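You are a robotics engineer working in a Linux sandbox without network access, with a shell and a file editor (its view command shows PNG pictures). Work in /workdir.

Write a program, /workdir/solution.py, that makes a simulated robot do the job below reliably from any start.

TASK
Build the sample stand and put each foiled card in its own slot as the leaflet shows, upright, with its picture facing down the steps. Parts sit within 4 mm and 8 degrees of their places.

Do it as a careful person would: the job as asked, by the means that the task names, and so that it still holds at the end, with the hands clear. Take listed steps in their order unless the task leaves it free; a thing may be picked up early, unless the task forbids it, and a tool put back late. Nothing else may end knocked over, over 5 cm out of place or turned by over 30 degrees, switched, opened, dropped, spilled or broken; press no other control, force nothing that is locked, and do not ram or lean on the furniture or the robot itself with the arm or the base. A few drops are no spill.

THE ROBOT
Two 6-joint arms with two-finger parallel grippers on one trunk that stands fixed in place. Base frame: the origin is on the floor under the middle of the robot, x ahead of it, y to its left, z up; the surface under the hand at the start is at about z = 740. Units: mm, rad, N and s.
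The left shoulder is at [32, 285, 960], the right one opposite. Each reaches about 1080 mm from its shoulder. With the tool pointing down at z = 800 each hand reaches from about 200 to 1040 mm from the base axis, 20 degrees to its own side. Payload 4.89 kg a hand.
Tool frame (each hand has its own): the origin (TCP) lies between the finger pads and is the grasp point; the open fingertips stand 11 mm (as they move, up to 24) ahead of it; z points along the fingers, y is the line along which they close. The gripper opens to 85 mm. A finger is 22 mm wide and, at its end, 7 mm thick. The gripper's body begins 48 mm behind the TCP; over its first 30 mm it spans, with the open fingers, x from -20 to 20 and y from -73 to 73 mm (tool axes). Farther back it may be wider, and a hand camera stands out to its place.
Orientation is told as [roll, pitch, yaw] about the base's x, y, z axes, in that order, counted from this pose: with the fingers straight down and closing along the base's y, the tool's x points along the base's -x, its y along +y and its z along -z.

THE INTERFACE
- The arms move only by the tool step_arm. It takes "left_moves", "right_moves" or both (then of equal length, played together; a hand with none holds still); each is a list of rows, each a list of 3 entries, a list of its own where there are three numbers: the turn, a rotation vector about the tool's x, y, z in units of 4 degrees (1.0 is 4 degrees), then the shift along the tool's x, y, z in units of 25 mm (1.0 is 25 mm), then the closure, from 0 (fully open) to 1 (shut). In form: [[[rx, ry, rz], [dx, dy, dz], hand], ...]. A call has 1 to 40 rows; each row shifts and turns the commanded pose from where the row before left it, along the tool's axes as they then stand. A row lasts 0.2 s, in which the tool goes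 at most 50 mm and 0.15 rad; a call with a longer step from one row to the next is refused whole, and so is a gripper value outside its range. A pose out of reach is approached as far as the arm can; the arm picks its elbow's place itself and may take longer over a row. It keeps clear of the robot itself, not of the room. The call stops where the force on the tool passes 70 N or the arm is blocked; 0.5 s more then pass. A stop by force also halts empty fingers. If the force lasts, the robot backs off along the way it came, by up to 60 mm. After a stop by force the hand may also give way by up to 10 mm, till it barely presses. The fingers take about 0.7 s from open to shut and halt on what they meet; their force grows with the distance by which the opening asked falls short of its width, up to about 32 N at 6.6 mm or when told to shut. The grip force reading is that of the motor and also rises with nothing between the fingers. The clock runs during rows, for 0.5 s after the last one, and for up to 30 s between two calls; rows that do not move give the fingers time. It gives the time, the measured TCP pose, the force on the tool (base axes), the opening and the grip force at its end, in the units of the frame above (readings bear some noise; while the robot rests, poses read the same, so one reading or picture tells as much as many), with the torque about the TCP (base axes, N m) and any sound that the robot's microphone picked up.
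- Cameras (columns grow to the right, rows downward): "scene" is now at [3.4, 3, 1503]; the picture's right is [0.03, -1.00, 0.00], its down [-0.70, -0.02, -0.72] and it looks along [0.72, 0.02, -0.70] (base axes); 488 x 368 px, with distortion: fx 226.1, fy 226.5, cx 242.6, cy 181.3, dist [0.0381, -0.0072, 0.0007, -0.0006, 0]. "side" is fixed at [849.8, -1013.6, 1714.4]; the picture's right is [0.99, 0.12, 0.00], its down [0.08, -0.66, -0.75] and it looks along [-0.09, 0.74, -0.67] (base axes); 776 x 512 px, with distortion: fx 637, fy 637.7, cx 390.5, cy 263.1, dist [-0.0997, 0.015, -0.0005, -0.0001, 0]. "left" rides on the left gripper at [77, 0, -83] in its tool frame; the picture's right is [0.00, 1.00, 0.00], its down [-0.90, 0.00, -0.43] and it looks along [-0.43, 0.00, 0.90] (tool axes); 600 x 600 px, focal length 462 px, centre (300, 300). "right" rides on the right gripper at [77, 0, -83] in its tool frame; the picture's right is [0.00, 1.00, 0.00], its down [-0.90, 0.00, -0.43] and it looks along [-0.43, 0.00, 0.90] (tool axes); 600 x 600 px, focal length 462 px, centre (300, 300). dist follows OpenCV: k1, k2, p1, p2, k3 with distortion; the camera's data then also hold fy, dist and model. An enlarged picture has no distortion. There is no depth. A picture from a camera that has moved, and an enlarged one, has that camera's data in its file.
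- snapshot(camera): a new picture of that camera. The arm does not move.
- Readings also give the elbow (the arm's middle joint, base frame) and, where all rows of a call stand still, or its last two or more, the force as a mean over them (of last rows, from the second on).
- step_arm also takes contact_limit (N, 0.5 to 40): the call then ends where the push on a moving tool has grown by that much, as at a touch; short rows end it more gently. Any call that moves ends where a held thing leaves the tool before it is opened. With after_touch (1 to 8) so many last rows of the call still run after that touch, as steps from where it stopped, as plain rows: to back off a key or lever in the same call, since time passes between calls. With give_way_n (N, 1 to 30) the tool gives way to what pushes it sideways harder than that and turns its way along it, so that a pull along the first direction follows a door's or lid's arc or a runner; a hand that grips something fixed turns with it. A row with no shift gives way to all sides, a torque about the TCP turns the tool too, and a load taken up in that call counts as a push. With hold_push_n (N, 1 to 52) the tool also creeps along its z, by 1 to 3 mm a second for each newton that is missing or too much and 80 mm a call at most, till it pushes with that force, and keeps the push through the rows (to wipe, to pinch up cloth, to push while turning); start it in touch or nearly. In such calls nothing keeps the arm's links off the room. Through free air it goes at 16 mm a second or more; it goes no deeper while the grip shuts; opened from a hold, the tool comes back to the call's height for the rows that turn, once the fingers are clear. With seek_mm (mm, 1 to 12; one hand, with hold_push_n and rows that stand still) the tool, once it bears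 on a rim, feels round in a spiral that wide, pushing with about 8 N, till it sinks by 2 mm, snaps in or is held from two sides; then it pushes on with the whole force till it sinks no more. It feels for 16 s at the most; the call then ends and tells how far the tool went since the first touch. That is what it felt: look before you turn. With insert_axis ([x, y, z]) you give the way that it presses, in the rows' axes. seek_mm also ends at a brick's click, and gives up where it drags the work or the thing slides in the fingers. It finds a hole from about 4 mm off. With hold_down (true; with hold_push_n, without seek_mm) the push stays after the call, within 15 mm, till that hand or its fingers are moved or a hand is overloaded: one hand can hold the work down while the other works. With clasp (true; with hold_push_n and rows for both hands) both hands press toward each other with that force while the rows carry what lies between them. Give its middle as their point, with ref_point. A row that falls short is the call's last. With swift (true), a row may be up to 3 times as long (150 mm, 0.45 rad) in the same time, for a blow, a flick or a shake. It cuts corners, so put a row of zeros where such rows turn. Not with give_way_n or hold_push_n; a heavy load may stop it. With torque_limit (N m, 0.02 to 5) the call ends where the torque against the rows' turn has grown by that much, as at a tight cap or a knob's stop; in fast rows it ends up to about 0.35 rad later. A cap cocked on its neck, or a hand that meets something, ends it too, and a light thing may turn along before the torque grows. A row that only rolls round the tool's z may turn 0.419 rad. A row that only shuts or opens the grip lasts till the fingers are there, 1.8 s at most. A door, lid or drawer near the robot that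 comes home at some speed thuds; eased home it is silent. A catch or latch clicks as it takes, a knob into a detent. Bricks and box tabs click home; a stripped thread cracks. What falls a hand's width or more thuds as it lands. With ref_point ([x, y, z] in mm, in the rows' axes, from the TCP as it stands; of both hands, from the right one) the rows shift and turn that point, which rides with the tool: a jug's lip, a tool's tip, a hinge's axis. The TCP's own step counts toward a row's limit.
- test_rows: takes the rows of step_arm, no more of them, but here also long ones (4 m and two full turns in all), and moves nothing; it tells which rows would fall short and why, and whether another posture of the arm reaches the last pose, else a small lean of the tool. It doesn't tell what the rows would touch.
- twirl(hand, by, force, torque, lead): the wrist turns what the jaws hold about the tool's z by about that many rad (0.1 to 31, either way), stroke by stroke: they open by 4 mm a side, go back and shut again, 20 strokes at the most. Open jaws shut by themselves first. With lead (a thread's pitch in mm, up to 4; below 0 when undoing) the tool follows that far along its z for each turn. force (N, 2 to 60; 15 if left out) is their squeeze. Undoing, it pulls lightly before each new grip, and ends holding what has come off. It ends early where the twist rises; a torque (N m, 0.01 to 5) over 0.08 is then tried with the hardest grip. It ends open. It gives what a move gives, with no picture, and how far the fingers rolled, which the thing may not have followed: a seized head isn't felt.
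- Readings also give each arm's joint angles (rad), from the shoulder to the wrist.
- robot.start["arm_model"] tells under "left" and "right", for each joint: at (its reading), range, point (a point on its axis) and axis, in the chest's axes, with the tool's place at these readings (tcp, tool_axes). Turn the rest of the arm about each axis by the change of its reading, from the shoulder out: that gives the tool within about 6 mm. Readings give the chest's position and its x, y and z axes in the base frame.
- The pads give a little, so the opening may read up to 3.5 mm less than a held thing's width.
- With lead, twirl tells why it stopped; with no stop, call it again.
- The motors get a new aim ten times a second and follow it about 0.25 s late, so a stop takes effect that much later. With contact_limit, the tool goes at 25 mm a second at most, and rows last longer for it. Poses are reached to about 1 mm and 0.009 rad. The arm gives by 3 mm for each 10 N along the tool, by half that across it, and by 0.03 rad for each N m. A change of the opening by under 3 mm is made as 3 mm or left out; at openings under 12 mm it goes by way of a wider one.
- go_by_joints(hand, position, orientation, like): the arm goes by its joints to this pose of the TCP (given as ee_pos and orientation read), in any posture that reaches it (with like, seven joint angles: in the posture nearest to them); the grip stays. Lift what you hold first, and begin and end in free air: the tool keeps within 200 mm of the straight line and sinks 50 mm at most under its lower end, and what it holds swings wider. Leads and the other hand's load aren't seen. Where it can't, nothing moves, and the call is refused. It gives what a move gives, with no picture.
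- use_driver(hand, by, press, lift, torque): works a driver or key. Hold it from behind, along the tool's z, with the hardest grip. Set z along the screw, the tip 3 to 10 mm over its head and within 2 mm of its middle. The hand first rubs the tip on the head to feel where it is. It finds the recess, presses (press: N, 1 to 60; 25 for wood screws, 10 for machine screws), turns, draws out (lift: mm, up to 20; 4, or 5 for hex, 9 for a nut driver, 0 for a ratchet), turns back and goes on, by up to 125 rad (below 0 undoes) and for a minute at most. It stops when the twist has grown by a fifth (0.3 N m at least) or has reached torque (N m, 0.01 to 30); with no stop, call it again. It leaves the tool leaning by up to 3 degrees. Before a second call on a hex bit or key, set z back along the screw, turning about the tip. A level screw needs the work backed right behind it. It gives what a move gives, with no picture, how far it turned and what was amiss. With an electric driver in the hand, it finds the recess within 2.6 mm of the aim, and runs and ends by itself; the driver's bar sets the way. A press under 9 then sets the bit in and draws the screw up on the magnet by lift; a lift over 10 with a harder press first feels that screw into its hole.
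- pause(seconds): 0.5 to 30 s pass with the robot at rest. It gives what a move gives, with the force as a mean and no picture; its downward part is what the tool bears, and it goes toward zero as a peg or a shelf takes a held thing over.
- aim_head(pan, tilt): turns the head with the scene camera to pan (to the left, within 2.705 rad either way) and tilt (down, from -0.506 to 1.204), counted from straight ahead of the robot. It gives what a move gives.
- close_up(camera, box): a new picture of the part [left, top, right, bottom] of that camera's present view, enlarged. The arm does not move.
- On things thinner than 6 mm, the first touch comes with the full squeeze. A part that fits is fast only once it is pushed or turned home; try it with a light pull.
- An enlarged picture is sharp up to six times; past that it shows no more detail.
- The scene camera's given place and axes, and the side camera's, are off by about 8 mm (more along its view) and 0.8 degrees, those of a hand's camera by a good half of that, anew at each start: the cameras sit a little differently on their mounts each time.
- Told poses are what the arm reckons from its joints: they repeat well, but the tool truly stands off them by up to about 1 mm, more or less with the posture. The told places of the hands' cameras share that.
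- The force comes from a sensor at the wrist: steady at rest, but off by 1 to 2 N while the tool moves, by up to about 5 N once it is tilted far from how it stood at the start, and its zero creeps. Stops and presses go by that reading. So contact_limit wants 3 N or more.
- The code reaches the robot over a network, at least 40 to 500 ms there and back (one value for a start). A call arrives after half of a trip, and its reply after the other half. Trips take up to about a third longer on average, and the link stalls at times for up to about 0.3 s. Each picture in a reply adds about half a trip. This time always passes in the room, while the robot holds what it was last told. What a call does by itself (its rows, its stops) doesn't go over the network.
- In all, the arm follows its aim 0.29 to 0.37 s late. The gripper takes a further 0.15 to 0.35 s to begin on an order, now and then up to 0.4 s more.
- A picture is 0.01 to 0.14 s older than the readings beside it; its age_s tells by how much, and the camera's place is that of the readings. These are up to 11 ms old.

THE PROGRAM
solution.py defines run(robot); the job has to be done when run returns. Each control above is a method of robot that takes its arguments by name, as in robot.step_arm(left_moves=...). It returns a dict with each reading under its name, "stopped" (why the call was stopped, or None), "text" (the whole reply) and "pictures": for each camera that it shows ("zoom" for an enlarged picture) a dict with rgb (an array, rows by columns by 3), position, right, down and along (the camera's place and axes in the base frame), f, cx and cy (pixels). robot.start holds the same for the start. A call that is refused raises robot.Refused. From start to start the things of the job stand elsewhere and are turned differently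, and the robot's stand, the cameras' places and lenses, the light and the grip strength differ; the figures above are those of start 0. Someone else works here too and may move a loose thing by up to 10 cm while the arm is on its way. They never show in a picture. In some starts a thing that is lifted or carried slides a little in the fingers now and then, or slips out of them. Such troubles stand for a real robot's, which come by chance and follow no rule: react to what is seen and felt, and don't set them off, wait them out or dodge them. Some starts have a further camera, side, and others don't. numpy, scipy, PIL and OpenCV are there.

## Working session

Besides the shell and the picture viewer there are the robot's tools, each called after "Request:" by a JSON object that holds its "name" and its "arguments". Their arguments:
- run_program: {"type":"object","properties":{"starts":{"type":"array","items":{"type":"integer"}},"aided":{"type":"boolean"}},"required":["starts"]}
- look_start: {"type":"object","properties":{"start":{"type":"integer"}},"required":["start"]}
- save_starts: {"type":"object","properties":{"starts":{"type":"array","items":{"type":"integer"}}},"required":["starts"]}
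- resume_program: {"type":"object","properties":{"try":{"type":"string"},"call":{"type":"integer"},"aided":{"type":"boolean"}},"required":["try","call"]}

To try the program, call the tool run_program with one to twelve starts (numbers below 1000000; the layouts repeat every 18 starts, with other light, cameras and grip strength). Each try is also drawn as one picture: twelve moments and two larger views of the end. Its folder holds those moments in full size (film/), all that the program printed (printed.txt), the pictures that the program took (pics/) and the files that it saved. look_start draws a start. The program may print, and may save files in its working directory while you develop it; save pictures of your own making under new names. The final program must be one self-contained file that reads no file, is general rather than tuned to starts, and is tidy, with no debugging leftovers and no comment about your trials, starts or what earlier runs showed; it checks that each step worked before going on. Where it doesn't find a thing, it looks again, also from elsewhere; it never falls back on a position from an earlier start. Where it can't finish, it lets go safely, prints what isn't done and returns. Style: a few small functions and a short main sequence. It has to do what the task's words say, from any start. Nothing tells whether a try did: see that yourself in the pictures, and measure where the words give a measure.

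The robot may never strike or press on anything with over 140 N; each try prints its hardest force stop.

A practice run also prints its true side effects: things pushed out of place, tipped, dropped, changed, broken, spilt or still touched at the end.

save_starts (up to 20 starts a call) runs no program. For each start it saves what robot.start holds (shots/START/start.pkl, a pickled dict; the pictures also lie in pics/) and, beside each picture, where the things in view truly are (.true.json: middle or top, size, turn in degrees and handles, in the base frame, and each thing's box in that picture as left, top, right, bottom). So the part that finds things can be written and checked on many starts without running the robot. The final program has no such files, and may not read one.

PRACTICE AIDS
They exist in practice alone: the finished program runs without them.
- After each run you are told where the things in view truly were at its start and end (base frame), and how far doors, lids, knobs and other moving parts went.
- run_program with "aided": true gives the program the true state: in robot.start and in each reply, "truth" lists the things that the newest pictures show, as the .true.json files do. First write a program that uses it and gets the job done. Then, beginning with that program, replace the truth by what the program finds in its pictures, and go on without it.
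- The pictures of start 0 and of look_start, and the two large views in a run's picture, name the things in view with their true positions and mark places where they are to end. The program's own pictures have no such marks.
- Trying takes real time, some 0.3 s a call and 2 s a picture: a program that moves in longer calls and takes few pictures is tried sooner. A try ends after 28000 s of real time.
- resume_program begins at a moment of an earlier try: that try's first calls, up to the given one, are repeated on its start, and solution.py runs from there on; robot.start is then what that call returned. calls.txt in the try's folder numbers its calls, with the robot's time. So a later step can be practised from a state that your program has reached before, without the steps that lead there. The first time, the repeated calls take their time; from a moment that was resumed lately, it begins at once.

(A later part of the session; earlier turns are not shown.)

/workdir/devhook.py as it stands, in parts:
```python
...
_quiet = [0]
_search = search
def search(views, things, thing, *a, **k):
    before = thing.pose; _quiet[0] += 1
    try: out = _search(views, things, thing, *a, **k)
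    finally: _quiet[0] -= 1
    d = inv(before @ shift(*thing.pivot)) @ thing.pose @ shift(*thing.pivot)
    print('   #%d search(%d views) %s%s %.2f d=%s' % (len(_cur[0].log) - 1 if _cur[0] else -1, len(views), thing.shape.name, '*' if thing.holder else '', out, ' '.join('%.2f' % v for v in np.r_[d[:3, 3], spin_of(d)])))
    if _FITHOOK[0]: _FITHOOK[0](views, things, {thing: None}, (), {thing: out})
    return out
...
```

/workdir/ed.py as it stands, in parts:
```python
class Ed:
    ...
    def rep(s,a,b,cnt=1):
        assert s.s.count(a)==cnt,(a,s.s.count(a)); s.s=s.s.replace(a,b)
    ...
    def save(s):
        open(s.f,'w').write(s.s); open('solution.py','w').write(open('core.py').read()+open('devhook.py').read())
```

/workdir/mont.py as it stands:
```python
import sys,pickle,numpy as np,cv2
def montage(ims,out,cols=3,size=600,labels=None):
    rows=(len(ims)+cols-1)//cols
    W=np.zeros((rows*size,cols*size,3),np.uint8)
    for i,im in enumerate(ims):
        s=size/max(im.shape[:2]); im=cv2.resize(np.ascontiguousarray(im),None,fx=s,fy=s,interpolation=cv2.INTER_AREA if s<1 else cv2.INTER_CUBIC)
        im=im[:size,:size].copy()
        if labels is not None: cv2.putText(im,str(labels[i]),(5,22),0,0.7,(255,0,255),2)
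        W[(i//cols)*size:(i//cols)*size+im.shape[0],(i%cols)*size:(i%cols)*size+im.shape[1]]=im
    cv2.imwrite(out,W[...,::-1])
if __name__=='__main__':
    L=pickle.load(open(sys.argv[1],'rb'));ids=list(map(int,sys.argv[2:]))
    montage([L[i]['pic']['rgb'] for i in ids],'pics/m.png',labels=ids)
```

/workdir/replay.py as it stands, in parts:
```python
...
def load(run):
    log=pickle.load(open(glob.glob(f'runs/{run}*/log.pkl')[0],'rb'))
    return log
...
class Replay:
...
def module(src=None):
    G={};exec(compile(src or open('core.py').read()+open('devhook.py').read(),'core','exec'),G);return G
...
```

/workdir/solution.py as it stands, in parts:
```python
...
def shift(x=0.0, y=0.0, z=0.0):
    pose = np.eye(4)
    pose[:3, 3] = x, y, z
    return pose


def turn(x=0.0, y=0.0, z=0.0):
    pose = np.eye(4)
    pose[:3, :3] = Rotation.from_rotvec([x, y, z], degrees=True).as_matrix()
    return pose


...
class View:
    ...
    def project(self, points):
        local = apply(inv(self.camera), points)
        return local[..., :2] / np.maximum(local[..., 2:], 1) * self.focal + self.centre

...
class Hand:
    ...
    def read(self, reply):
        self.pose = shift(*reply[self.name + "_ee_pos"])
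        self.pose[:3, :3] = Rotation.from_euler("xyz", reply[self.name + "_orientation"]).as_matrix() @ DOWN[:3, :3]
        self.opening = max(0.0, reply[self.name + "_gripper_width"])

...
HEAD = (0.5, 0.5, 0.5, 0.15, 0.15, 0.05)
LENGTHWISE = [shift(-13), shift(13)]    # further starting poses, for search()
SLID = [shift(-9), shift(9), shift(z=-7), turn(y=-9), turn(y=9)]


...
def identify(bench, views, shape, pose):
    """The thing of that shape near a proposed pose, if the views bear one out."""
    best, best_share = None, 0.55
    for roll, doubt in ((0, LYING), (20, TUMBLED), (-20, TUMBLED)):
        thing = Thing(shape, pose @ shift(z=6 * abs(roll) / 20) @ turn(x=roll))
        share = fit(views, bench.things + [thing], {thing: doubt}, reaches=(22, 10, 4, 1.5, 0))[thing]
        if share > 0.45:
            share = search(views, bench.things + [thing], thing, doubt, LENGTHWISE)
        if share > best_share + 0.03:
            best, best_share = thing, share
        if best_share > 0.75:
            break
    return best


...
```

```bash
cd /workdir && sed -n 760,1090p core.py
```

```text
        if best_share > 0.75:
            break
    return best


def overlaps(pose, shape, things):
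    return any(gap(solids([(pose, shape.boxes)]), solids([(t.pose, t.shape.boxes)])) < -5 for t in things)


def find_parts(bench, views):
    """Replaces the loose cheeks and rails by those that the views show."""
    before = bench.loose(CHEEK, RAIL)
    bench.things = [t for t in bench.things if t not in before]
    cells = carve(views, bench.things)
    for shape, count in ((CHEEK, 2), (RAIL, 3)):
        fresh = (pose for pose in itertools.islice(proposals(cells, shape, [bench.board, bench.plinth]), 30)
                 if not overlaps(pose, shape, [t for t in bench.things if t is not bench.board]))
        for pose in itertools.chain([t.pose for t in before if t.shape is shape], fresh):
            alike = [t for t in bench.things if t.shape is shape]
            if len(alike) == count:
                break
            thing = identify(bench, views, shape, pose)
            if thing and not overlaps(thing.pose, shape, alike):
                bench.things.append(thing)


def find_cards(bench, views):
    """Replaces the loose cards by those that stand in the slots of the rack or the stand, and tells them apart."""
    bench.things = [t for t in bench.things if t not in bench.loose(CARD)]
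    places = [place for place in bench.todo() if place[0] is CARD]
    poses = [bench.board.pose @ shift(x, y, 12) @ turn(z=90) for x, y in RACK_SLOTS]
    cards = [Thing(CARD, pose) for pose in poses + [seat(bench, p) for p in places if all(supports(bench, p))]]
    shares = fit(views, bench.things + cards, dict.fromkeys(cards, SLOTTED))
    cards = [card for card in sorted(cards, key=shares.get, reverse=True) if shares[card] > 0.45][:len(places)]
    bench.things += cards
    label_cards(views, cards, [wanted(place) for place in places], bench.things)


def overview(bench):
    return bench.watch(np.array([830, 0, TABLE_Z]), 1150)


def rack_views(bench):
    return visit(bench, bench.right, bench.board.pose, [(-20, -265, 220, 0, 0), (-130, -265, 210, 0, 0)])


def survey(bench):
    """Finds the board, the plinth and the parts, and how the cameras sit."""
    for hand in bench.hands:
        bench.move(hand, *next(paths(hand, hand.pose, hand.home)))
    whole = overview(bench)
    bench.board, bench.plinth = bench.things = find_board_and_plinth(whole)
    fit([whole], bench.things, dict.fromkeys(bench.things, (20, 20, 0.01, 0.01, 0.01, 4)), reaches=(25, 8, 3))
    left = calibrate(bench, bench.left)
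    left += visit(bench, bench.left, bench.board.pose, [(-60, 200, 290, 0, -15), (-130, 310, 260, 0, 0)])
    right, rack = calibrate(bench, bench.right), rack_views(bench)
    fit(left + right + rack, bench.things, {bench.board: (20, 20, 3, 0.05, 0.05, 3)}, reaches=(30, 8, 3, 0))
    find_cards(bench, rack)
    fit([whole], bench.things, {whole.mount: (8, 8, 8, 1, 1, 1)}, [bench.board, bench.plinth], (60, 15, 5))
    find_parts(bench, left + right + [whole])
    fit([whole], bench.things, {whole.mount: (3, 3, 3, 0.3, 0.3, 0.3)}, bench.things)
    bench.head, bench.surveyed = whole.mount.pose, True


def inspect(bench):
    """Looks at the stand from the front and strikes off the topmost parts that do not sit in their places."""
    views = visit(bench, bench.right, bench.plinth.pose, [(-150, -20, 250, 0, 25)])
    park(bench, *bench.hands)
    views.append(bench.watch(apply(bench.plinth.pose, (0, 0, 70)), 380))
    loose = {t: SLOTTED if t.shape is CARD else STANDING for t in (bench.plinth, *bench.built.values())}
    shares = fit(views, bench.things, {**loose, views[-1].mount: HEAD})
    bearing = [thing for place in bench.built for thing in supports(bench, place)]
    bench.built = {place: part for place, part in bench.built.items()
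                   if part in bearing or seated(bench, place, part, shares[part])}
    return views


def look_again(bench):
    """Checks the stand and finds the loose parts anew."""
    views = inspect(bench)
    if any(place[0] is not CARD for place in bench.todo()):
        views += visit(bench, bench.left, bench.board.pose,
                       [(-130, 310, 260, 0, 0), (-60, 200, 290, 0, -15), (-40, 120, 280, -90, 0)])
        views += visit(bench, bench.right, bench.board.pose, [(-40, -140, 280, 90, 0)])
        park(bench, *bench.hands)
        find_parts(bench, views + [overview(bench)])
    else:
        find_cards(bench, views + rack_views(bench))


# ---------------------------------------------------------------- choosing a grip

# For each shape: the places along it to hold it by, and the lowest that the fingers may reach.
HOLDS = {CHEEK: ((10,), 24), RAIL: ((0, 30, -30, 60, -60, 100, -100), 3), CARD: ((0,), 50)}


def holds(shape):
    """Tool poses in a shape's frame that hold it by its flat sides, each with how awkward it is."""
    places, lowest = HOLDS[shape]
    for x, lean, yaw in itertools.product(places, np.arange(-45, 46, 7.5), (0, 180)):
        tips = shift(x, 0, lowest + 10 * abs(np.sin(np.radians(lean))))
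        yield ((x - places[0]) ** 2 / 150 + max(lean, -2 * lean) / 3,
               tips @ turn(z=yaw) @ turn(y=-lean) @ DOWN @ shift(z=-fingertip(shape.size[1])))


def resting(part):
    """The poses that a part may be gripped as: a rail may be reversed, and rolls square in the closing fingers."""
    if part.shape is not RAIL:
        return [(0, part.pose)]
    return [(2 * abs(roll), part.pose @ turn(z=yaw) @ shift(z=9) @ turn(x=roll) @ shift(z=abs(roll) / 3.3 - 9))
            for yaw in (0, 180) for roll in (0, 10, -10, 20, -20)]


def opening_for(part, tool):
    """An opening of the fingers that clears the part when the tool is at this pose."""
    return max(14, part.shape.size[1:] @ abs(tool[:3, 1] @ part.pose[:3, 1:3]) + 9)


def plan(bench, part, goal, limit=np.inf):
    """The hand, the hold and the tool's pose at the pick that take a part to a goal with the most to spare."""
    options, poses = [], resting(part)
    for (cost, hold), hand in itertools.product(holds(part.shape), bench.hands):
        at_goal = hand.spare(goal @ hold)
        for extra, pose in poses if at_goal > 5 else ():
            spare = min(at_goal, hand.spare(pose @ hold))
            if spare > 5:
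                options.append((cost + extra + max(0, 40 - spare) ** 2 / 30, hand, hold, pose @ hold))
    others = bench.obstacles(skip=[part])
    for cost, hand, hold, tool in sorted(options, key=lambda option: option[0]):
        gripper = gripper_boxes(opening_for(part, tool))
        load = [(np.eye(4), gripper_boxes(part.shape.size[1])), (inv(hold), part.shape.boxes)]
        if (cost < limit and all(gap(solids([(pose, gripper)]), others) > 1 for pose in (tool, goal @ hold))
                and gap(solids([(hold, gripper)]), solids([(np.eye(4), part.shape.boxes)])) > 2
                and route(hand, shift(z=LIFT) @ tool, shift(z=LIFT) @ goal @ hold, load, others)):
            return hand, hold, tool
    return None


def free_spots(bench, part):
    """Places on the board with room to set a part down."""
    others = bench.obstacles(skip=[part, bench.board], table=False)
    for y, yaw, x in itertools.product((220, 270, 170, 320), (0, 60, 120), (-20, 30, -70)):
        spot = bench.board.pose @ shift(x, y, 12) @ turn(z=yaw)
        if apart(spot, part.world())[0] > 50 and gap(solids([(spot, part.shape.boxes)]), others) > 22:
            yield spot


# ---------------------------------------------------------------- picking and placing

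def pick(bench, part, hand, hold, tool):
    """Looks at a part from above, grips it and lifts it."""
    park(bench, *(other for other in bench.hands if other is not hand))
    relative, opening = inv(part.pose) @ tool, opening_for(part, tool)
    height = part.shape.size[2] - HOLDS[part.shape][1] + 6
    travel(bench, hand, hand.drawn_in(shift(z=height + 30) @ tool, 5), opening)
    if search([bench.look(hand)], bench.things, part, LYING, LENGTHWISE) < 0.35:
        raise Trouble(f"the {part.shape.name} is not where it was")
    tool = part.pose @ relative
    bench.move(hand, shift(z=height) @ tool, stride=15)
    if bench.feel(hand, tool, 3) > 3.5:
        raise Trouble(f"the fingers met something beside the {part.shape.name}")
    bench.grip(hand, 0)
    if not holding(hand, part):
        raise Trouble(f"the {part.shape.name} is not in the grip")
    error = inv(hold) @ inv(tool) @ hand.pose @ hold
    part.pose, part.holder = inv(hold) @ shift(*-error[:3, 3] * (1, 0, 1)), hand
    part.pivot, part.origin = apply(hold, (0, 0, 14)), part.world()
    bench.move(hand, shift(z=LIFT) @ hand.pose, stride=8)


def holding(hand, part):
    return -1.5 < hand.opening - part.shape.size[1] < 3


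def measure(bench, hand, part, place, views):
    """Adds a view from the hand and one from the head, and fits the held part and its supports to all."""
    for view in views:
        view.outdated = part
    views += [bench.look(hand), bench.watch(part.world()[:3, 3], 330)]
    if not holding(hand, part) or search(views[-2:], bench.things, part, HELD, SLID) < 0.4:
        raise Trouble(f"the {part.shape.name} is not seen in the fingers")
    fit(views, bench.things, {part: HELD, **dict.fromkeys(supports(bench, place), STANDING), views[-1].mount: HEAD},
        reaches=(6, 2.5, 1, 0))
    views.pop()


def nudged(hand, part, goal):
    """The tool's pose, whole millimetres and half degrees away as the arm moves, that sets the part best over a goal."""
    feet = [(x * min(part.shape.size[0] / 2, PEG_SPAN), 0, 0) for x in (-1, 1)]
    needed = np.rint(2 * spin_of(goal @ inv(part.world()))) / 2
    options = []
    for extra in itertools.product((0, -0.5, 0.5), repeat=3):
        tool = shift(*hand.pose[:3, 3]) @ turn(*needed + extra) @ shift(*-hand.pose[:3, 3]) @ hand.pose
        misses = apply(goal, feet) - apply(tool @ part.pose, feet)
        way = np.rint(misses.mean(0))
        options.append((abs(misses - way)[:, :2].max() + 0.2 * apart(tool @ part.pose, goal)[1], shift(*way) @ tool))
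    return min(options, key=lambda option: option[0])[1]


def lower(bench, hand, part, goal):
    """Lowers the held part from just over its place; tells whether it went in rather than landing on the rim."""
    for height in (6, 4, 2):
        bench.feel(hand, nudged(hand, part, shift(z=DEPTH[part.shape] + height) @ goal), 4)

    def sink(height, stride):
        return bench.feel(hand, shift(z=goal[2, 3] + height - part.world()[2, 3]) @ hand.pose, stride)

    if sink(DEPTH[part.shape] - 3, 0.5) < 1.6 and sink(-1, 0.8) < 3.5:
        return True
    if part.shape is CHEEK:
        bench.seek(hand)
    return part.shape is CHEEK and sink(-1, 0.8) < 3.5


def insert(bench, hand, part, place):
    """Measures and lowers until the held part is in its place, aiming a little to each side in later attempts."""
    def above(height):
        return shift(z=DEPTH[part.shape] + height) @ seat(bench, place) @ inv(part.pose)

    for aside in ((0, 0), (0, 0), (0, 0.6), (0, -0.6), (0.8, 0), (-0.8, 0)):
        back, views = above(0)[:2, 0], []
        travel(bench, hand, hand.drawn_in(shift(*40 * back / norm(back)) @ above(40), 5))
        measure(bench, hand, part, place, views)
        travel(bench, hand, above(22))
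        bench.feel(hand, above(8), 4)
        measure(bench, hand, part, place, views)
        if lower(bench, hand, part, seat(bench, place) @ shift(*aside)):
            return
        bench.move(hand, shift(z=25) @ hand.pose, stride=5)
    raise Trouble(f"the {part.shape.name} does not go into its place")


def let_go(bench, hand, part):
    part.pose, part.holder, part.pivot = part.world(), None, np.zeros(3)
    bench.grip(hand, opening_for(part, hand.pose))
    bench.move(hand, hand.drawn_in(shift(z=65) @ hand.pose, 5), stride=12)


def set_down(bench, hand, part, spot):
    """Lowers the held part at a spot until it touches, and lets go."""
    travel(bench, hand, shift(z=LIFT) @ spot @ inv(part.pose))
    search([bench.look(hand)], bench.things, part, HELD, SLID)
    for height in (22, 18, 15):
        bench.feel(hand, nudged(hand, part, shift(z=height) @ spot), 4)
    bench.feel(hand, shift(z=-24) @ hand.pose, 0.8)
    let_go(bench, hand, part)
    part.pose = spot


def bring_near(bench, part):
    """Moves a part that is awkward to reach to a free place on the board."""
    for spot in itertools.islice(free_spots(bench, part), 8):
        way = plan(bench, part, spot)
        if way:
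            pick(bench, part, *way)
            return set_down(bench, way[0], part, spot)
    raise Trouble(f"no hand can get at the {part.shape.name}")


def fill(bench, place):
    """Takes the right part to a place and checks that it sits there."""
    parts = [part for part in bench.loose(place[0]) if part.label == wanted(place)]
    if not parts:
        raise Trouble(f"the {describe(place)} is not in sight")
    part = min(parts, key=lambda each: each.pose[0, 3])
    if part.shape is not CARD and not plan(bench, part, seat(bench, place), 45):
        bring_near(bench, part)
    way = plan(bench, part, seat(bench, place))
    if not way:
        raise Trouble(f"no hand can take the {describe(place)} to its place")
    hand = way[0]
    pick(bench, part, *way)
    insert(bench, hand, part, place)
    let_go(bench, hand, part)
    shares = fit([bench.look(hand)], bench.things, dict.fromkeys([part] + supports(bench, place), STANDING))
    if not seated(bench, place, part, shares[part]):
        raise Trouble(f"the {describe(place)} does not sit right")
    bench.built[place] = part


def retreat(bench):
    """Frees both hands and parks them: what is still held goes back to where it was picked up."""
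    for hand in bench.hands:
        for part in [t for t in bench.things if t.holder is hand]:
            if holding(hand, part):
                bench.move(hand, hand.drawn_in(shift(z=LIFT) @ hand.pose, 5), stride=8)
                set_down(bench, hand, part, part.origin)
            else:
                part.pose, part.holder = part.origin, None
        if hand.closure == 1:
            bench.grip(hand, hand.opening + 10)
        if hand.pose[2, 3] < TABLE_Z + 220:
            bench.move(hand, hand.drawn_in(shift(z=70) @ hand.pose, 5), stride=12)
    park(bench, *bench.hands)


def build(bench):
    """Fills the places in the leaflet's order and checks the finished stand."""
    (look_again if bench.surveyed else survey)(bench)
    for place in bench.todo():
        fill(bench, place)
    inspect(bench)
    if bench.todo():
        raise Trouble(f"the {describe(bench.todo()[0])} is not in its place")


def run(robot):
    bench, setbacks = Bench(robot), []
    while setbacks.count(len(bench.built)) < 4 and len(setbacks) < 15:
        try:
            if setbacks:
                retreat(bench)
            build(bench)
            print("The stand is built and all nine cards are in their slots.")
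            return
        except (Trouble, robot.Refused) as trouble:
            print(f"Setback: {trouble}.")
            setbacks.append(len(bench.built))
    try:
        retreat(bench)
    except (Trouble, robot.Refused) as trouble:
        print(f"The hands are not clear: {trouble}.")
    print("Not done:", ", ".join(describe(place) for place in bench.todo()))
```

```bash
cd /workdir && cat devhook.py ed.py hb.py th2.py brief.py extract.py
```

```text
# ================= development harness (not part of the final program) =================
import pickle as _pickle, time as _time, traceback as _tb
np.set_printoptions(precision=2, suppress=True, linewidth=170)
class _Rec:
    def __init__(s, robot):
        s._r = robot; s.start = robot.start; s.Refused = robot.Refused; s.log = [('start', {}, s._strip(robot.start))]
    def _strip(s, r):
        r = dict(r)
        if 'pictures' in r:
            r['pictures'] = {c: {**p, 'rgb': cv2.imencode('.png', np.ascontiguousarray(p['rgb']), [cv2.IMWRITE_PNG_COMPRESSION, 1])[1]} for c, p in r['pictures'].items()}
        return r
    def __getattr__(s, name):
        f = getattr(s._r, name)
        def call(**k):
            r = f(**k); s.log.append((name, k, s._strip(r)))
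            if r.get('stopped'): print('   #%d STOP' % (len(s.log) - 1), r['stopped'].replace('the force on the tool changed by as much as was asked', 'touch').split('; the commanded')[0])
            for line in r['text'].splitlines():
                if any(w in line.lower() for w in ('sound', 'heard', 'thud', 'click', 'seek', 'felt')): print('   #%d' % (len(s.log) - 1), line)
            return r
        return call
def _p(pose):
    return '%s %s' % (pose[:3, 3], Rotation.from_matrix(pose[:3, :3]).as_euler('xyz', degrees=True))
_fit = fit; _cur = [None]; _FITHOOK = [None]
_quiet = [0]
_search = search
def search(views, things, thing, *a, **k):
    before = thing.pose; _quiet[0] += 1
    try: out = _search(views, things, thing, *a, **k)
    finally: _quiet[0] -= 1
    d = inv(before @ shift(*thing.pivot)) @ thing.pose @ shift(*thing.pivot)
    print('   #%d search(%d views) %s%s %.2f d=%s' % (len(_cur[0].log) - 1 if _cur[0] else -1, len(views), thing.shape.name, '*' if thing.holder else '', out, ' '.join('%.2f' % v for v in np.r_[d[:3, 3], spin_of(d)])))
    if _FITHOOK[0]: _FITHOOK[0](views, things, {thing: None}, (), {thing: out})
    return out
_seated = seated
def seated(bench, place, part, share):
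    middle = shift(z=part.shape.size[2] / 2); out = _seated(bench, place, part, share)
    print('   SEATED', describe(place), out, '%.2f' % share, '%.2f mm %.2f deg' % apart(part.pose @ middle, seat(bench, place) @ middle), (part.pose @ middle)[:3, 3])
    return out
def fit(views, things, loose, anchors=(), *a, **k):
    if _quiet[0]: return _fit(views, things, loose, anchors, *a, **k)
    before = {t: t.pose for t in loose}
    out = _fit(views, things, loose, anchors, *a, **k)
    txt = []
    for t in loose:
        d = inv(before[t] @ shift(*t.pivot)) @ t.pose @ shift(*t.pivot)
        txt.append('%s%s %.2f d=%s' % (t.shape.name if t.shape else 'cam', '*' if t.holder else '', out.get(t, 0), ' '.join('%.2f' % v for v in np.r_[d[:3, 3], spin_of(d)])))
    if len(txt) > 5: txt = txt[:1] + [' '.join('%.2f' % v for v in out.values())]
    print('   #%d fit(%d views)' % (len(_cur[0].log) - 1 if _cur[0] else -1, len(views)), ' | '.join(txt))
    if _FITHOOK[0]: _FITHOOK[0](views, things, loose, anchors, out)
    return out
_survey = survey
def survey(bench):
    _survey(bench)
    if isinstance(bench.robot, _Rec): cv2.imwrite('leaflet.png', bench.watch(apply(bench.board.pose, (260, -110, 170)), 330).rgb[..., ::-1].astype(np.uint8))
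    else:
        n = len(bench.robot.log)
        if bench.robot.all[n][0] == 'close_up': bench.robot.close_up()
    for h in bench.hands: print('SURVEY mount', h.name, _p(inv(HAND_CAMERA) @ h.mount.pose))
    print('SURVEY head', _p(bench.head))
    for t in bench.things: print('SURVEY', t.shape.name, t.label, _p(t.pose))
_look_again = look_again
def look_again(bench):
    _look_again(bench)
    for t in bench.loose(CHEEK, RAIL, CARD): print('AGAIN', t.shape.name, t.label, _p(t.pose))
_plan = plan
def plan(bench, part, goal, *a, **k):
    out = _plan(bench, part, goal, *a, **k)
    if not out: print('PLAN none'); return out
    if a: return out
    hand, hold, tool = out[:3]
    print('PLAN', part.shape.name, part.label, part.pose[:3, 3], hand.name, 'tool z', tool[:3, 2], 'x', tool[:3, 0], 'hold', hold[:3, 3], 'spare %.0f %.0f' % (hand.spare(tool), hand.spare(goal @ hold)))
    return out
_feel = Bench.feel
def feel(self, hand, pose, *a, **k):
    z0 = hand.pose[:3, 3]; out = _feel(self, hand, pose, *a, **k); r = _cur[0].log[-1][2]
    print('   #%d feel went %s left %.2f F %s T %s' % (len(_cur[0].log) - 1, hand.pose[:3, 3] - z0, out, r[hand.name + '_contact_force'], r[hand.name + '_torque']), _miss())
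    return out
Bench.feel = feel
_grip = Bench.grip
def grip(self, hand, opening):
    _grip(self, hand, opening); r = _cur[0].log[-1][2]
    print('   #%d grip %.0f -> %.1f  %.1f N  F %s' % (len(_cur[0].log) - 1, opening, hand.opening, r[hand.name + '_gripper_force'], r[hand.name + '_contact_force']))
Bench.grip = grip
_nudged = nudged
def nudged(hand, part, goal):
    feet = [(x * min(part.shape.size[0] / 2, PEG_SPAN), 0, 0) for x in (-1, 1)]
    _last[:] = hand, part, goal, feet
    return _nudged(hand, part, goal)
_last = []
def _miss():
    if not _last or not _last[1].holder: return ''
    hand, part, goal, feet = _last
    m = apply(inv(goal) @ part.world(), feet) - feet
    return 'miss %.2f | %.2f %.2f' % (m[0, 0], m[0, 1], m[1, 1])
_run = run
def run(robot):
    rec = _cur[0] = _Rec(robot); t0 = _time.process_time()
    try: _run(rec)
    except Exception: print(_tb.format_exc())
    finally:
        print('\n' * 3 + ' ' * 1500 + '\ncpu', round(_time.process_time() - t0, 1), 'calls', len(rec.log))
        _pickle.dump(rec.log, open('log.pkl', 'wb'))
class Ed:
    def __init__(s,f='core.py'): s.f=f; s.s=open(f).read()
    def rep(s,a,b,cnt=1):
        assert s.s.count(a)==cnt,(a,s.s.count(a)); s.s=s.s.replace(a,b)
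    def between(s,a,b,new):
        i=s.s.index(a); j=s.s.index(b,i) if b else len(s.s); s.s=s.s[:i]+new+s.s[j:]
    def save(s):
        open(s.f,'w').write(s.s); open('solution.py','w').write(open('core.py').read()+open('devhook.py').read())
import sys,time,types
from replay import *
G=module(open('core.py').read());globals().update({k:v for k,v in G.items() if not k.startswith('__')})
np.set_printoptions(precision=1,suppress=True,linewidth=170)
SH={s.name:s for s in(BOARD,PLINTH,CHEEK,RAIL,CARD)}
class H:pass
def samples(*runs):
    for r in runs or sorted(glob.glob('held/*.pkl')):
        yield from pickle.load(open(r if '/' in r else f'held/{r}.pkl','rb'))
def build(s):
    hands=[]
    for p,o,m in s['hands']:
        h=H();h.pose,h.opening,h.mount=p,o,Thing(None,m);hands.append(h)
    h=hands[s['hand']=='right']
    pics=[list(dec({'pictures':p})['pictures'].values())[0] for p in s['pics']]
    views=[View(pics[0],h.pose,h.mount,hands),View(pics[1],s['headbase'],Thing(None,s['head']),hands)]
    things=[Thing(SH[n],p) for n,p,l in s['things']];sup=[things[i] for i in s['sup']]
    part=Thing(SH[s['shape']],s['nominal'],h);part.pivot=s['pivot']
    return views,things+[part],part,sup
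def delta(s,pose):
    d=inv(s['nominal']@shift(*s['pivot']))@pose@shift(*s['pivot']);return np.r_[d[:3,3],spin_of(d)]
from hb import *
ims=[];names=[]
for s in samples():
    if s['shape']!='card' or not s['first'] or s['n']>s['picked']+3:continue
    views,things,part,sup=build(s);v=views[1]
    x,z=np.meshgrid(np.arange(45,-45,-.5),np.arange(95,-35,-.5))
    pts=apply(part.world(),np.stack([x,np.full(x.shape,1.),z],-1))
    im=sample(v.rgb,v.project(pts)).astype(np.uint8).copy()
    cv2.rectangle(im,(35,40),(145,190),(0,255,0),1)
    ims.append(im);names.append(s['run'][9:]+':'+str(s['n']))
ims=ims[:66];c=11
W=np.zeros((260*((len(ims)+c-1)//c),180*c,3),np.uint8)
for k,(im,n) in enumerate(zip(ims,names)):
    cv2.putText(im,n,(2,255),0,.5,(255,0,255),1);W[k//c*260:k//c*260+260,k%c*180:k%c*180+180]=im
cv2.imwrite('pics/m.png',W[...,::-1]);print(len(names))
import sys,re
for run in sys.argv[1:]:
    L=open(run+'/printed.txt').read().splitlines()
    print('==',run)
    cur=None
    for l in L:
        if l.startswith('PLAN'):
            if cur: print(cur[0],'| attempts',cur[1],'| minshare',cur[2])
            cur=[re.sub(r'\s+',' ',l)[5:170],0,'']
        elif cur and 'fit(2 views)' in l and '*' in l: cur[1]+=1
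        elif 'TROUBLE' in l or 'Traceback' in l or 'sound' in l.lower() or 'thud' in l or 'left the tool' in l: print('   !!',l[:200])
        if cur and ' fit(' in l:
            m=re.search(r'views\) \S+ (\d\.\d\d)',l); cur[2]+=' '+m.group(1)[1:] if len(cur[2])<50 else ''
    if cur: print(cur[0],'| attempts',cur[1],'| minshare',cur[2])
"""extract.py RUN.. : saves the situations of measure() as plain data"""
import sys,io,contextlib
from replay import *
for run in sys.argv[1:]:
    G=module(open(f'runs/{run}/solution.py').read());rb=Replay(load(run));G['_cur'][0]=rb;out=[];nom={}
    pick,measure=G['pick'],G['measure']
    def mypick(bench,part,*a):
        try: pick(bench,part,*a)
        finally: nom[part]=(part.pose.copy(),len(rb.log))
    def mymeasure(bench,hand,part,place,views,*a):
        n=len(rb.log);before=part.pose.copy()
        things=[(t.shape.name,t.pose.copy(),t.label) for t in bench.things if t is not part]
        sup=[[t for t in bench.things if t is not part].index(s) for s in G['supports'](bench,place)]
        w=G['Bench'].watch;got=[]
        def watch(self,*a): v=w(self,*a);got.append(v.base);return v
        G['Bench'].watch=watch
        try: measure(bench,hand,part,place,views,*a)
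        finally:
            G['Bench'].watch=w
            if got: out.append(dict(run=run,n=n,first=len(views)<=1,hand=hand.name,hands=[(h.pose,h.opening,h.mount.pose) for h in bench.hands],head=bench.head,headbase=got[0],
              pics=[rb.all[n][2]['pictures'],rb.all[n+1][2]['pictures']],shape=part.shape.name,label=part.label,nominal=nom[part][0],picked=nom[part][1],before=before,after=part.pose.copy(),pivot=part.pivot,things=things,sup=sup,place=place[1:]))
    G['pick'],G['measure']=mypick,mymeasure
    try:
        with contextlib.redirect_stdout(io.StringIO()): G['_run'](rb)
    except End: pass
    pickle.dump(out,open(f'held/{run}.pkl','wb'));print(run,len(out),flush=True)
```

```bash
cd /workdir && cat replay.py | head -70; ls runs; grep -n "left the tool\|Setback\|thud" runs/0{08,10}*/printed.txt | cut -c1-220
```

```text
"""replay.py RUN [fit numbers to draw]: runs core.py on the recorded replies"""
import sys,pickle,glob,numpy as np,cv2
from mont import montage
class End(BaseException): pass
def load(run):
    log=pickle.load(open(glob.glob(f'runs/{run}*/log.pkl')[0],'rb'))
    return log
def dec(r):
    r=dict(r)
    if 'pictures' in r: r['pictures']={c:{**p,'rgb':cv2.imdecode(p['rgb'],1)} for c,p in r['pictures'].items()}
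    return r
class Replay:
    Refused=ValueError
    def __init__(s,log,stop=10**9): s.all=log;s.log=[log[0]];s.start=dec(log[0][2]);s.stop=stop
    def __getattr__(s,name):
        def call(**k):
            i=len(s.log)
            if i>=len(s.all) or i>s.stop or s.all[i][0]!=name: print('replay ends at',i,name);raise End
            s.log.append(s.all[i]);return dec(s.all[i][2])
        return call
def module(src=None):
    G={};exec(compile(src or open('core.py').read()+open('devhook.py').read(),'core','exec'),G);return G
def overlay(G,view,things,show=None,k=1.5):
    im=cv2.resize(view.rgb.astype(np.uint8),None,fx=k,fy=k,interpolation=cv2.INTER_CUBIC)
    sight=G['clear_edges'](view,things)
    for t in things:
        if len(sight[t])==0 or (show is not None and t not in show):continue
        _,px,_=G['edge_lines'](view,t,sight[t]);m=G['match_edges'](view,t,sight[t],0)
        ok=set(m[0][abs(G['edge_terms'](view,t,m,[])[0])<1])
        for i,u in zip(sight[t],px):
            cv2.circle(im,tuple((((u+.5)*k-.5)*16).astype(int).tolist()),14,(0,255,0) if i in ok else (255,0,0),-1,cv2.LINE_AA,4)
    return im
if __name__=='__main__':
    own='-own' in sys.argv
    args=[a for a in sys.argv[1:] if a!='-own']
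    G=module(open(glob.glob(f'runs/{args[0]}*/solution.py')[0]).read() if own else None);want=list(map(int,args[1:]));ims={}
    rb=Replay(load(args[0]),max(want) if want else 10**9);G['_cur'][0]=rb
    def hook(views,things,loose,anchors,out):
        n=len(rb.log)-1
        if n in want: ims[n]=[overlay(G,v,things,list(out)) for v in views]
    G['_FITHOOK'][0]=hook
    try:G['_run'](rb)
    except End:pass
    finally:
        if ims: montage([i for n in ims for i in ims[n]],'pics/m.png',min(3,sum(map(len,ims.values()))),660,[n for n in ims for i in ims[n]])
002_start0
003_start0
004_start0
004_start14
004_start8
006_start9
007_start9
008_start14
008_start2
008_start5
008_start8
009_start5
010_start100
010_start101
010_start102
010_start103
010_start105
010_start106
010_start107
010_start5
runs/008_start5/printed.txt:184:   #245 STOP stopped in row 6 (right hand): the held thing left the tool
runs/008_start5/printed.txt:185:TROUBLE the right hand was stopped: stopped in row 6 (right hand): the held thing left the tool; the commanded pose is now the measured one
runs/010_start100/printed.txt:72:Setback: the cheek is not where it was.
runs/010_start100/printed.txt:137:Setback: the cheek is not where it was.
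runs/010_start100/printed.txt:182:Setback: the cheek is not where it was.
runs/010_start100/printed.txt:227:Setback: the cheek is not where it was.
runs/010_start102/printed.txt:206:Setback: the card does not go into its place.
runs/010_start102/printed.txt:230:Setback: the cream flower card of step 1 is not in sight.
runs/010_start102/printed.txt:244:Setback: the cream flower card of step 1 is not in sight.
runs/010_start102/printed.txt:258:Setback: the cream flower card of step 1 is not in sight.
runs/010_start103/printed.txt:142:Setback: the cream flower card of step 1 does not sit right.
runs/010_start106/printed.txt:128:   #132 STOP stopped in row 6 (left hand): the held thing left the tool
runs/010_start106/printed.txt:129:Setback: the left hand was stopped: stopped in row 6 (left hand): the held thing left the tool; the commanded pose is now the measured one.
runs/010_start106/printed.txt:245:Setback: the card does not go into its place.
runs/010_start106/printed.txt:265:Setback: the blue star card of step 1 is not in sight.
runs/010_start106/printed.txt:278:Setback: the blue star card of step 1 is not in sight.
runs/010_start106/printed.txt:291:Setback: the blue star card of step 1 is not in sight.
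runs/010_start107/printed.txt:107:Setback: no hand can get at the cheek.
runs/010_start107/printed.txt:144:Setback: no hand can get at the cheek.
runs/010_start107/printed.txt:182:Setback: no hand can get at the cheek.
runs/010_start107/printed.txt:219:Setback: no hand can get at the cheek.
runs/010_start5/printed.txt:138:   #142 STOP stopped in row 6 (right hand): the held thing left the tool
runs/010_start5/printed.txt:139:Setback: the right hand was stopped: stopped in row 6 (right hand): the held thing left the tool; the commanded pose is now the measured one.
runs/010_start5/printed.txt:237:   #256 STOP stopped in row 11 (right hand): the held thing left the tool
runs/010_start5/printed.txt:238:Setback: the right hand was stopped: stopped in row 11 (right hand): the held thing left the tool; the commanded pose is now the measured one.
runs/010_start5/printed.txt:251:Setback: the cream wreath card of step 2 is not in sight.
runs/010_start5/printed.txt:263:Setback: the cream wreath card of step 2 is not in sight.
runs/010_start5/printed.txt:275:Setback: the cream wreath card of step 2 is not in sight.
```

```bash
cd /workdir && cat > tslip.py <<'E'
import sys
from replay import *
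def show(run,a,b):
    log=load(run)
    print('==',run)
    for i in range(a,b+1):
        n,k,r=log[i]
        if n!='step_arm': print(i,n,k.get('camera'));continue
        h='left' if 'left_moves' in k else 'right';rows=k[h+'_moves']
        print(i,h,len(rows),'t',r['t'],r[h+'_ee_pos'],'w',r[h+'_gripper_width'],'gf',r[h+'_gripper_force'],'F',r[h+'_contact_force'],(r['stopped'] or '')[:50])
show('010_start5',138,143);show('010_start5',250,257);show('010_start106',128,133);show('008_start5',241,245)
print(load('010_start5')[256][2]['text'])
E
python3 tslip.py
```

```text
== 010_start5
138 snapshot right
139 right 4 t 329.9 [752.2, -333.4, 856.4] w 14.3 gf 0.2 F [0.0, 0.9, 0.4] 
140 right 11 t 333.0 [752.9, -333.7, 826.5] w 14.3 gf 0.0 F [-0.1, 0.1, 0.7] 
141 right 2 t 334.7 [752.8, -333.7, 826.5] w 2.5 gf 26.5 F [-0.3, 0.2, 0.7] 
142 right 6 t 336.8 [752.7, -333.6, 861.3] w 0.0 gf 26.4 F [0.3, 1.2, -0.2] stopped in row 6 (right hand): the held thing left
143 right 2 t 338.5 [752.7, -333.6, 861.3] w 9.9 gf 0.0 F [0.0, 1.2, -0.3] 
== 010_start5
250 right 14 t 542.1 [901.7, -247.8, 885.1] w 13.9 gf 0.1 F [0.2, 1.0, 0.5] 
251 snapshot right
252 right 3 t 544.3 [902.3, -247.1, 855.9] w 13.9 gf 0.1 F [-0.7, 0.4, -0.1] 
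253 right 11 t 547.4 [902.4, -246.9, 825.5] w 13.9 gf 0.0 F [-0.4, 0.6, 1.1] 
254 right 2 t 549.3 [902.6, -246.9, 825.5] w 2.5 gf 25.8 F [-0.2, 0.5, 0.7] 
255 right 6 t 551.4 [902.7, -247.3, 860.5] w 2.5 gf 26.2 F [-0.8, 0.5, -0.6] 
256 right 12 t 554.2 [813.2, -85.8, 948.7] w 0.0 gf 26.0 F [0.1, 0.6, 0.2] stopped in row 11 (right hand): the held thing lef
257 right 2 t 555.9 [813.1, -85.4, 948.7] w 9.9 gf 0.1 F [0.3, 0.0, 0.0] 
== 010_start106
128 snapshot left
129 left 4 t 276.2 [793.3, 239.6, 801.8] w 29.1 gf 0.0 F [-0.3, -0.3, 0.5] 
130 left 8 t 278.6 [792.6, 240.8, 780.9] w 29.1 gf 0.0 F [-1.0, -0.3, 0.4] 
131 left 2 t 280.3 [792.6, 240.8, 780.9] w 20.1 gf 31.3 F [-1.3, -0.3, 1.2] 
132 left 6 t 281.9 [792.4, 240.8, 815.5] w 0.0 gf 25.6 F [-1.1, -0.5, 0.5] stopped in row 6 (left hand): the held thing left 
133 left 2 t 283.6 [792.4, 240.8, 815.7] w 9.9 gf 0.1 F [-1.2, -0.5, 0.1] 
== 008_start5
241 snapshot right
242 right 4 t 459.7 [702.8, -247.0, 856.9] w 13.9 gf 0.1 F [0.1, 1.1, 0.9] 
243 right 11 t 462.8 [702.6, -246.9, 826.9] w 13.9 gf 0.0 F [0.0, 1.0, 0.7] 
244 right 2 t 464.5 [702.6, -246.8, 826.1] w 2.5 gf 25.4 F [-0.2, 1.6, 0.8] 
245 right 6 t 466.3 [702.6, -247.1, 861.0] w 0.0 gf 26.0 F [-0.8, 1.6, 0.1] stopped in row 6 (right hand): the held thing left
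t: 554.2
left_ee_pos: [558.3, 429.2, 1031.1]
left_orientation: [0.0, 0.001, 0.002]
left_contact_force: [-0.5, -0.2, 0.5]
left_torque: [0.0, -0.06, 0.0]
left_gripper_width: 29.1
left_gripper_force: 0.1
left_joint angles: [-0.29, 0.01, 0.0, 1.85, 1.859, 1.571, -0.288]
left_elbow: [67.0, 415.0, 1385.0]
right_ee_pos: [813.2, -85.8, 948.7]
right_orientation: [0.002, 0.001, 1.564]
right_contact_force: [0.1, 0.6, 0.2]
right_torque: [-0.08, -0.01, -0.01]
right_gripper_width: 0.0
right_gripper_force: 26.0
right_joint angles: [0.255, 0.867, 0.0, 0.815, 1.681, 1.573, -1.309]
right_elbow: [372.2, -332.1, 1235.0]
right joints allow a turn about the tool's z of: [4.363, -1.745]
chest position: [0.1, -0.0, 960.1]
chest axes: [[1.0, -0.0001, 0.0], [0.0001, 1.0, 0.0], [0.0, 0.0, 1.0]]
head pan, tilt: [-0.003, 0.757]
stopped in row 11 (right hand): the held thing left the tool; the commanded pose is now the measured one
```

```bash
cd /workdir && python3 - <<'E'
from ed import Ed
e=Ed()
e.rep('search(views, bench.things + [thing], thing, doubt, LENGTHWISE)','search(views, bench.things + [thing], {thing: doubt}, LENGTHWISE)')
e.rep('LENGTHWISE = [shift(-13), shift(13)]    # further starting poses, for search()','LENGTHWISE = [shift(x) for x in (0, -13, 13)]   # starting poses for search()')
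e.rep('SLID = [shift(-9), shift(9), shift(z=-7), turn(y=-9), turn(y=9)]\n','')
e.save()
d=Ed('devhook.py')
d.rep('''def search(views, things, thing, *a, **k):
    before = thing.pose; _quiet[0] += 1
    try: out = _search(views, things, thing, *a, **k)''','''def search(views, things, loose, *a, **k):
    thing = next(iter(loose)); before = thing.pose; _quiet[0] += 1
    try: out = _search(views, things, loose, *a, **k)''')
d.save()
E
cat > tund.py <<'E'
import sys,io,contextlib
from replay import *
ims=[]
for run in ['010_start101','010_start103','008_start2']:
    G=module(open(f'runs/{run}/solution.py').read());rb=Replay(load(run));G['_cur'][0]=rb
    lc=G['label_cards']
    def my(views,cards,labels,things):
        lc(views,cards,labels,things)
        for c in sorted(cards,key=lambda c:c.pose[0,3])[:2]:
            x,z=np.meshgrid(np.arange(32,-32,-.2),np.arange(80,5,-.2))
            pts=G['apply'](c.pose,np.stack([x,np.full(x.shape,1.),z],-1));v=views[1]
            im=G['sample'](v.rgb,v.project(pts)).astype(np.uint8).copy();ims.append(im)
            p=im[:,110:210].astype(float).mean((1,2));zz=z[:,0];m=(zz<26)&(zz>15)
            g=abs(np.gradient(p))[m];o=np.argsort(-g)
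            q=abs(p[m]-np.median(p[m]));h=zz[m][q>q.max()/2];print(c.label,'z',h.min().round(1),h.max().round(1),end=' ')
            row=im[np.argmin(abs(zz-h.mean()))].astype(float).mean(1)-im[np.argmin(abs(zz-h.mean()-3))].astype(float).mean(1);k=x[0][(abs(row)>q.max()/2)&(abs(x[0])<26)];print('x',k.min().round(1),k.max().round(1))
        raise End
    G['label_cards']=my
    G['print']=lambda *a,**k:None
    try:G['_run'](rb)
    except End:pass
cv2.imwrite('pics/m.png',np.hstack(ims)[...,::-1])
E
python3 tund.py
```

```text
('blue', 'flower') z 15.2 21.0 x -23.0 13.2
('black', 'wreath') z 17.6 20.2 x -19.8 20.2
('black', 'wreath') z 18.8 20.4 x -15.2 20.0
('blue', 'flower') z 15.2 19.4 x -20.4 19.6Traceback (most recent call last):
  File "/workdir/tund.py", line 20, in <module>
    try:G['_run'](rb)
        ~~~~~~~~~^^^^
  File "core", line 944, in run
  File "core", line 993, in survey
  File "core", line 715, in survey
  File "core", line 701, in find_cards
TypeError: my() missing 1 required positional argument: 'things'
```

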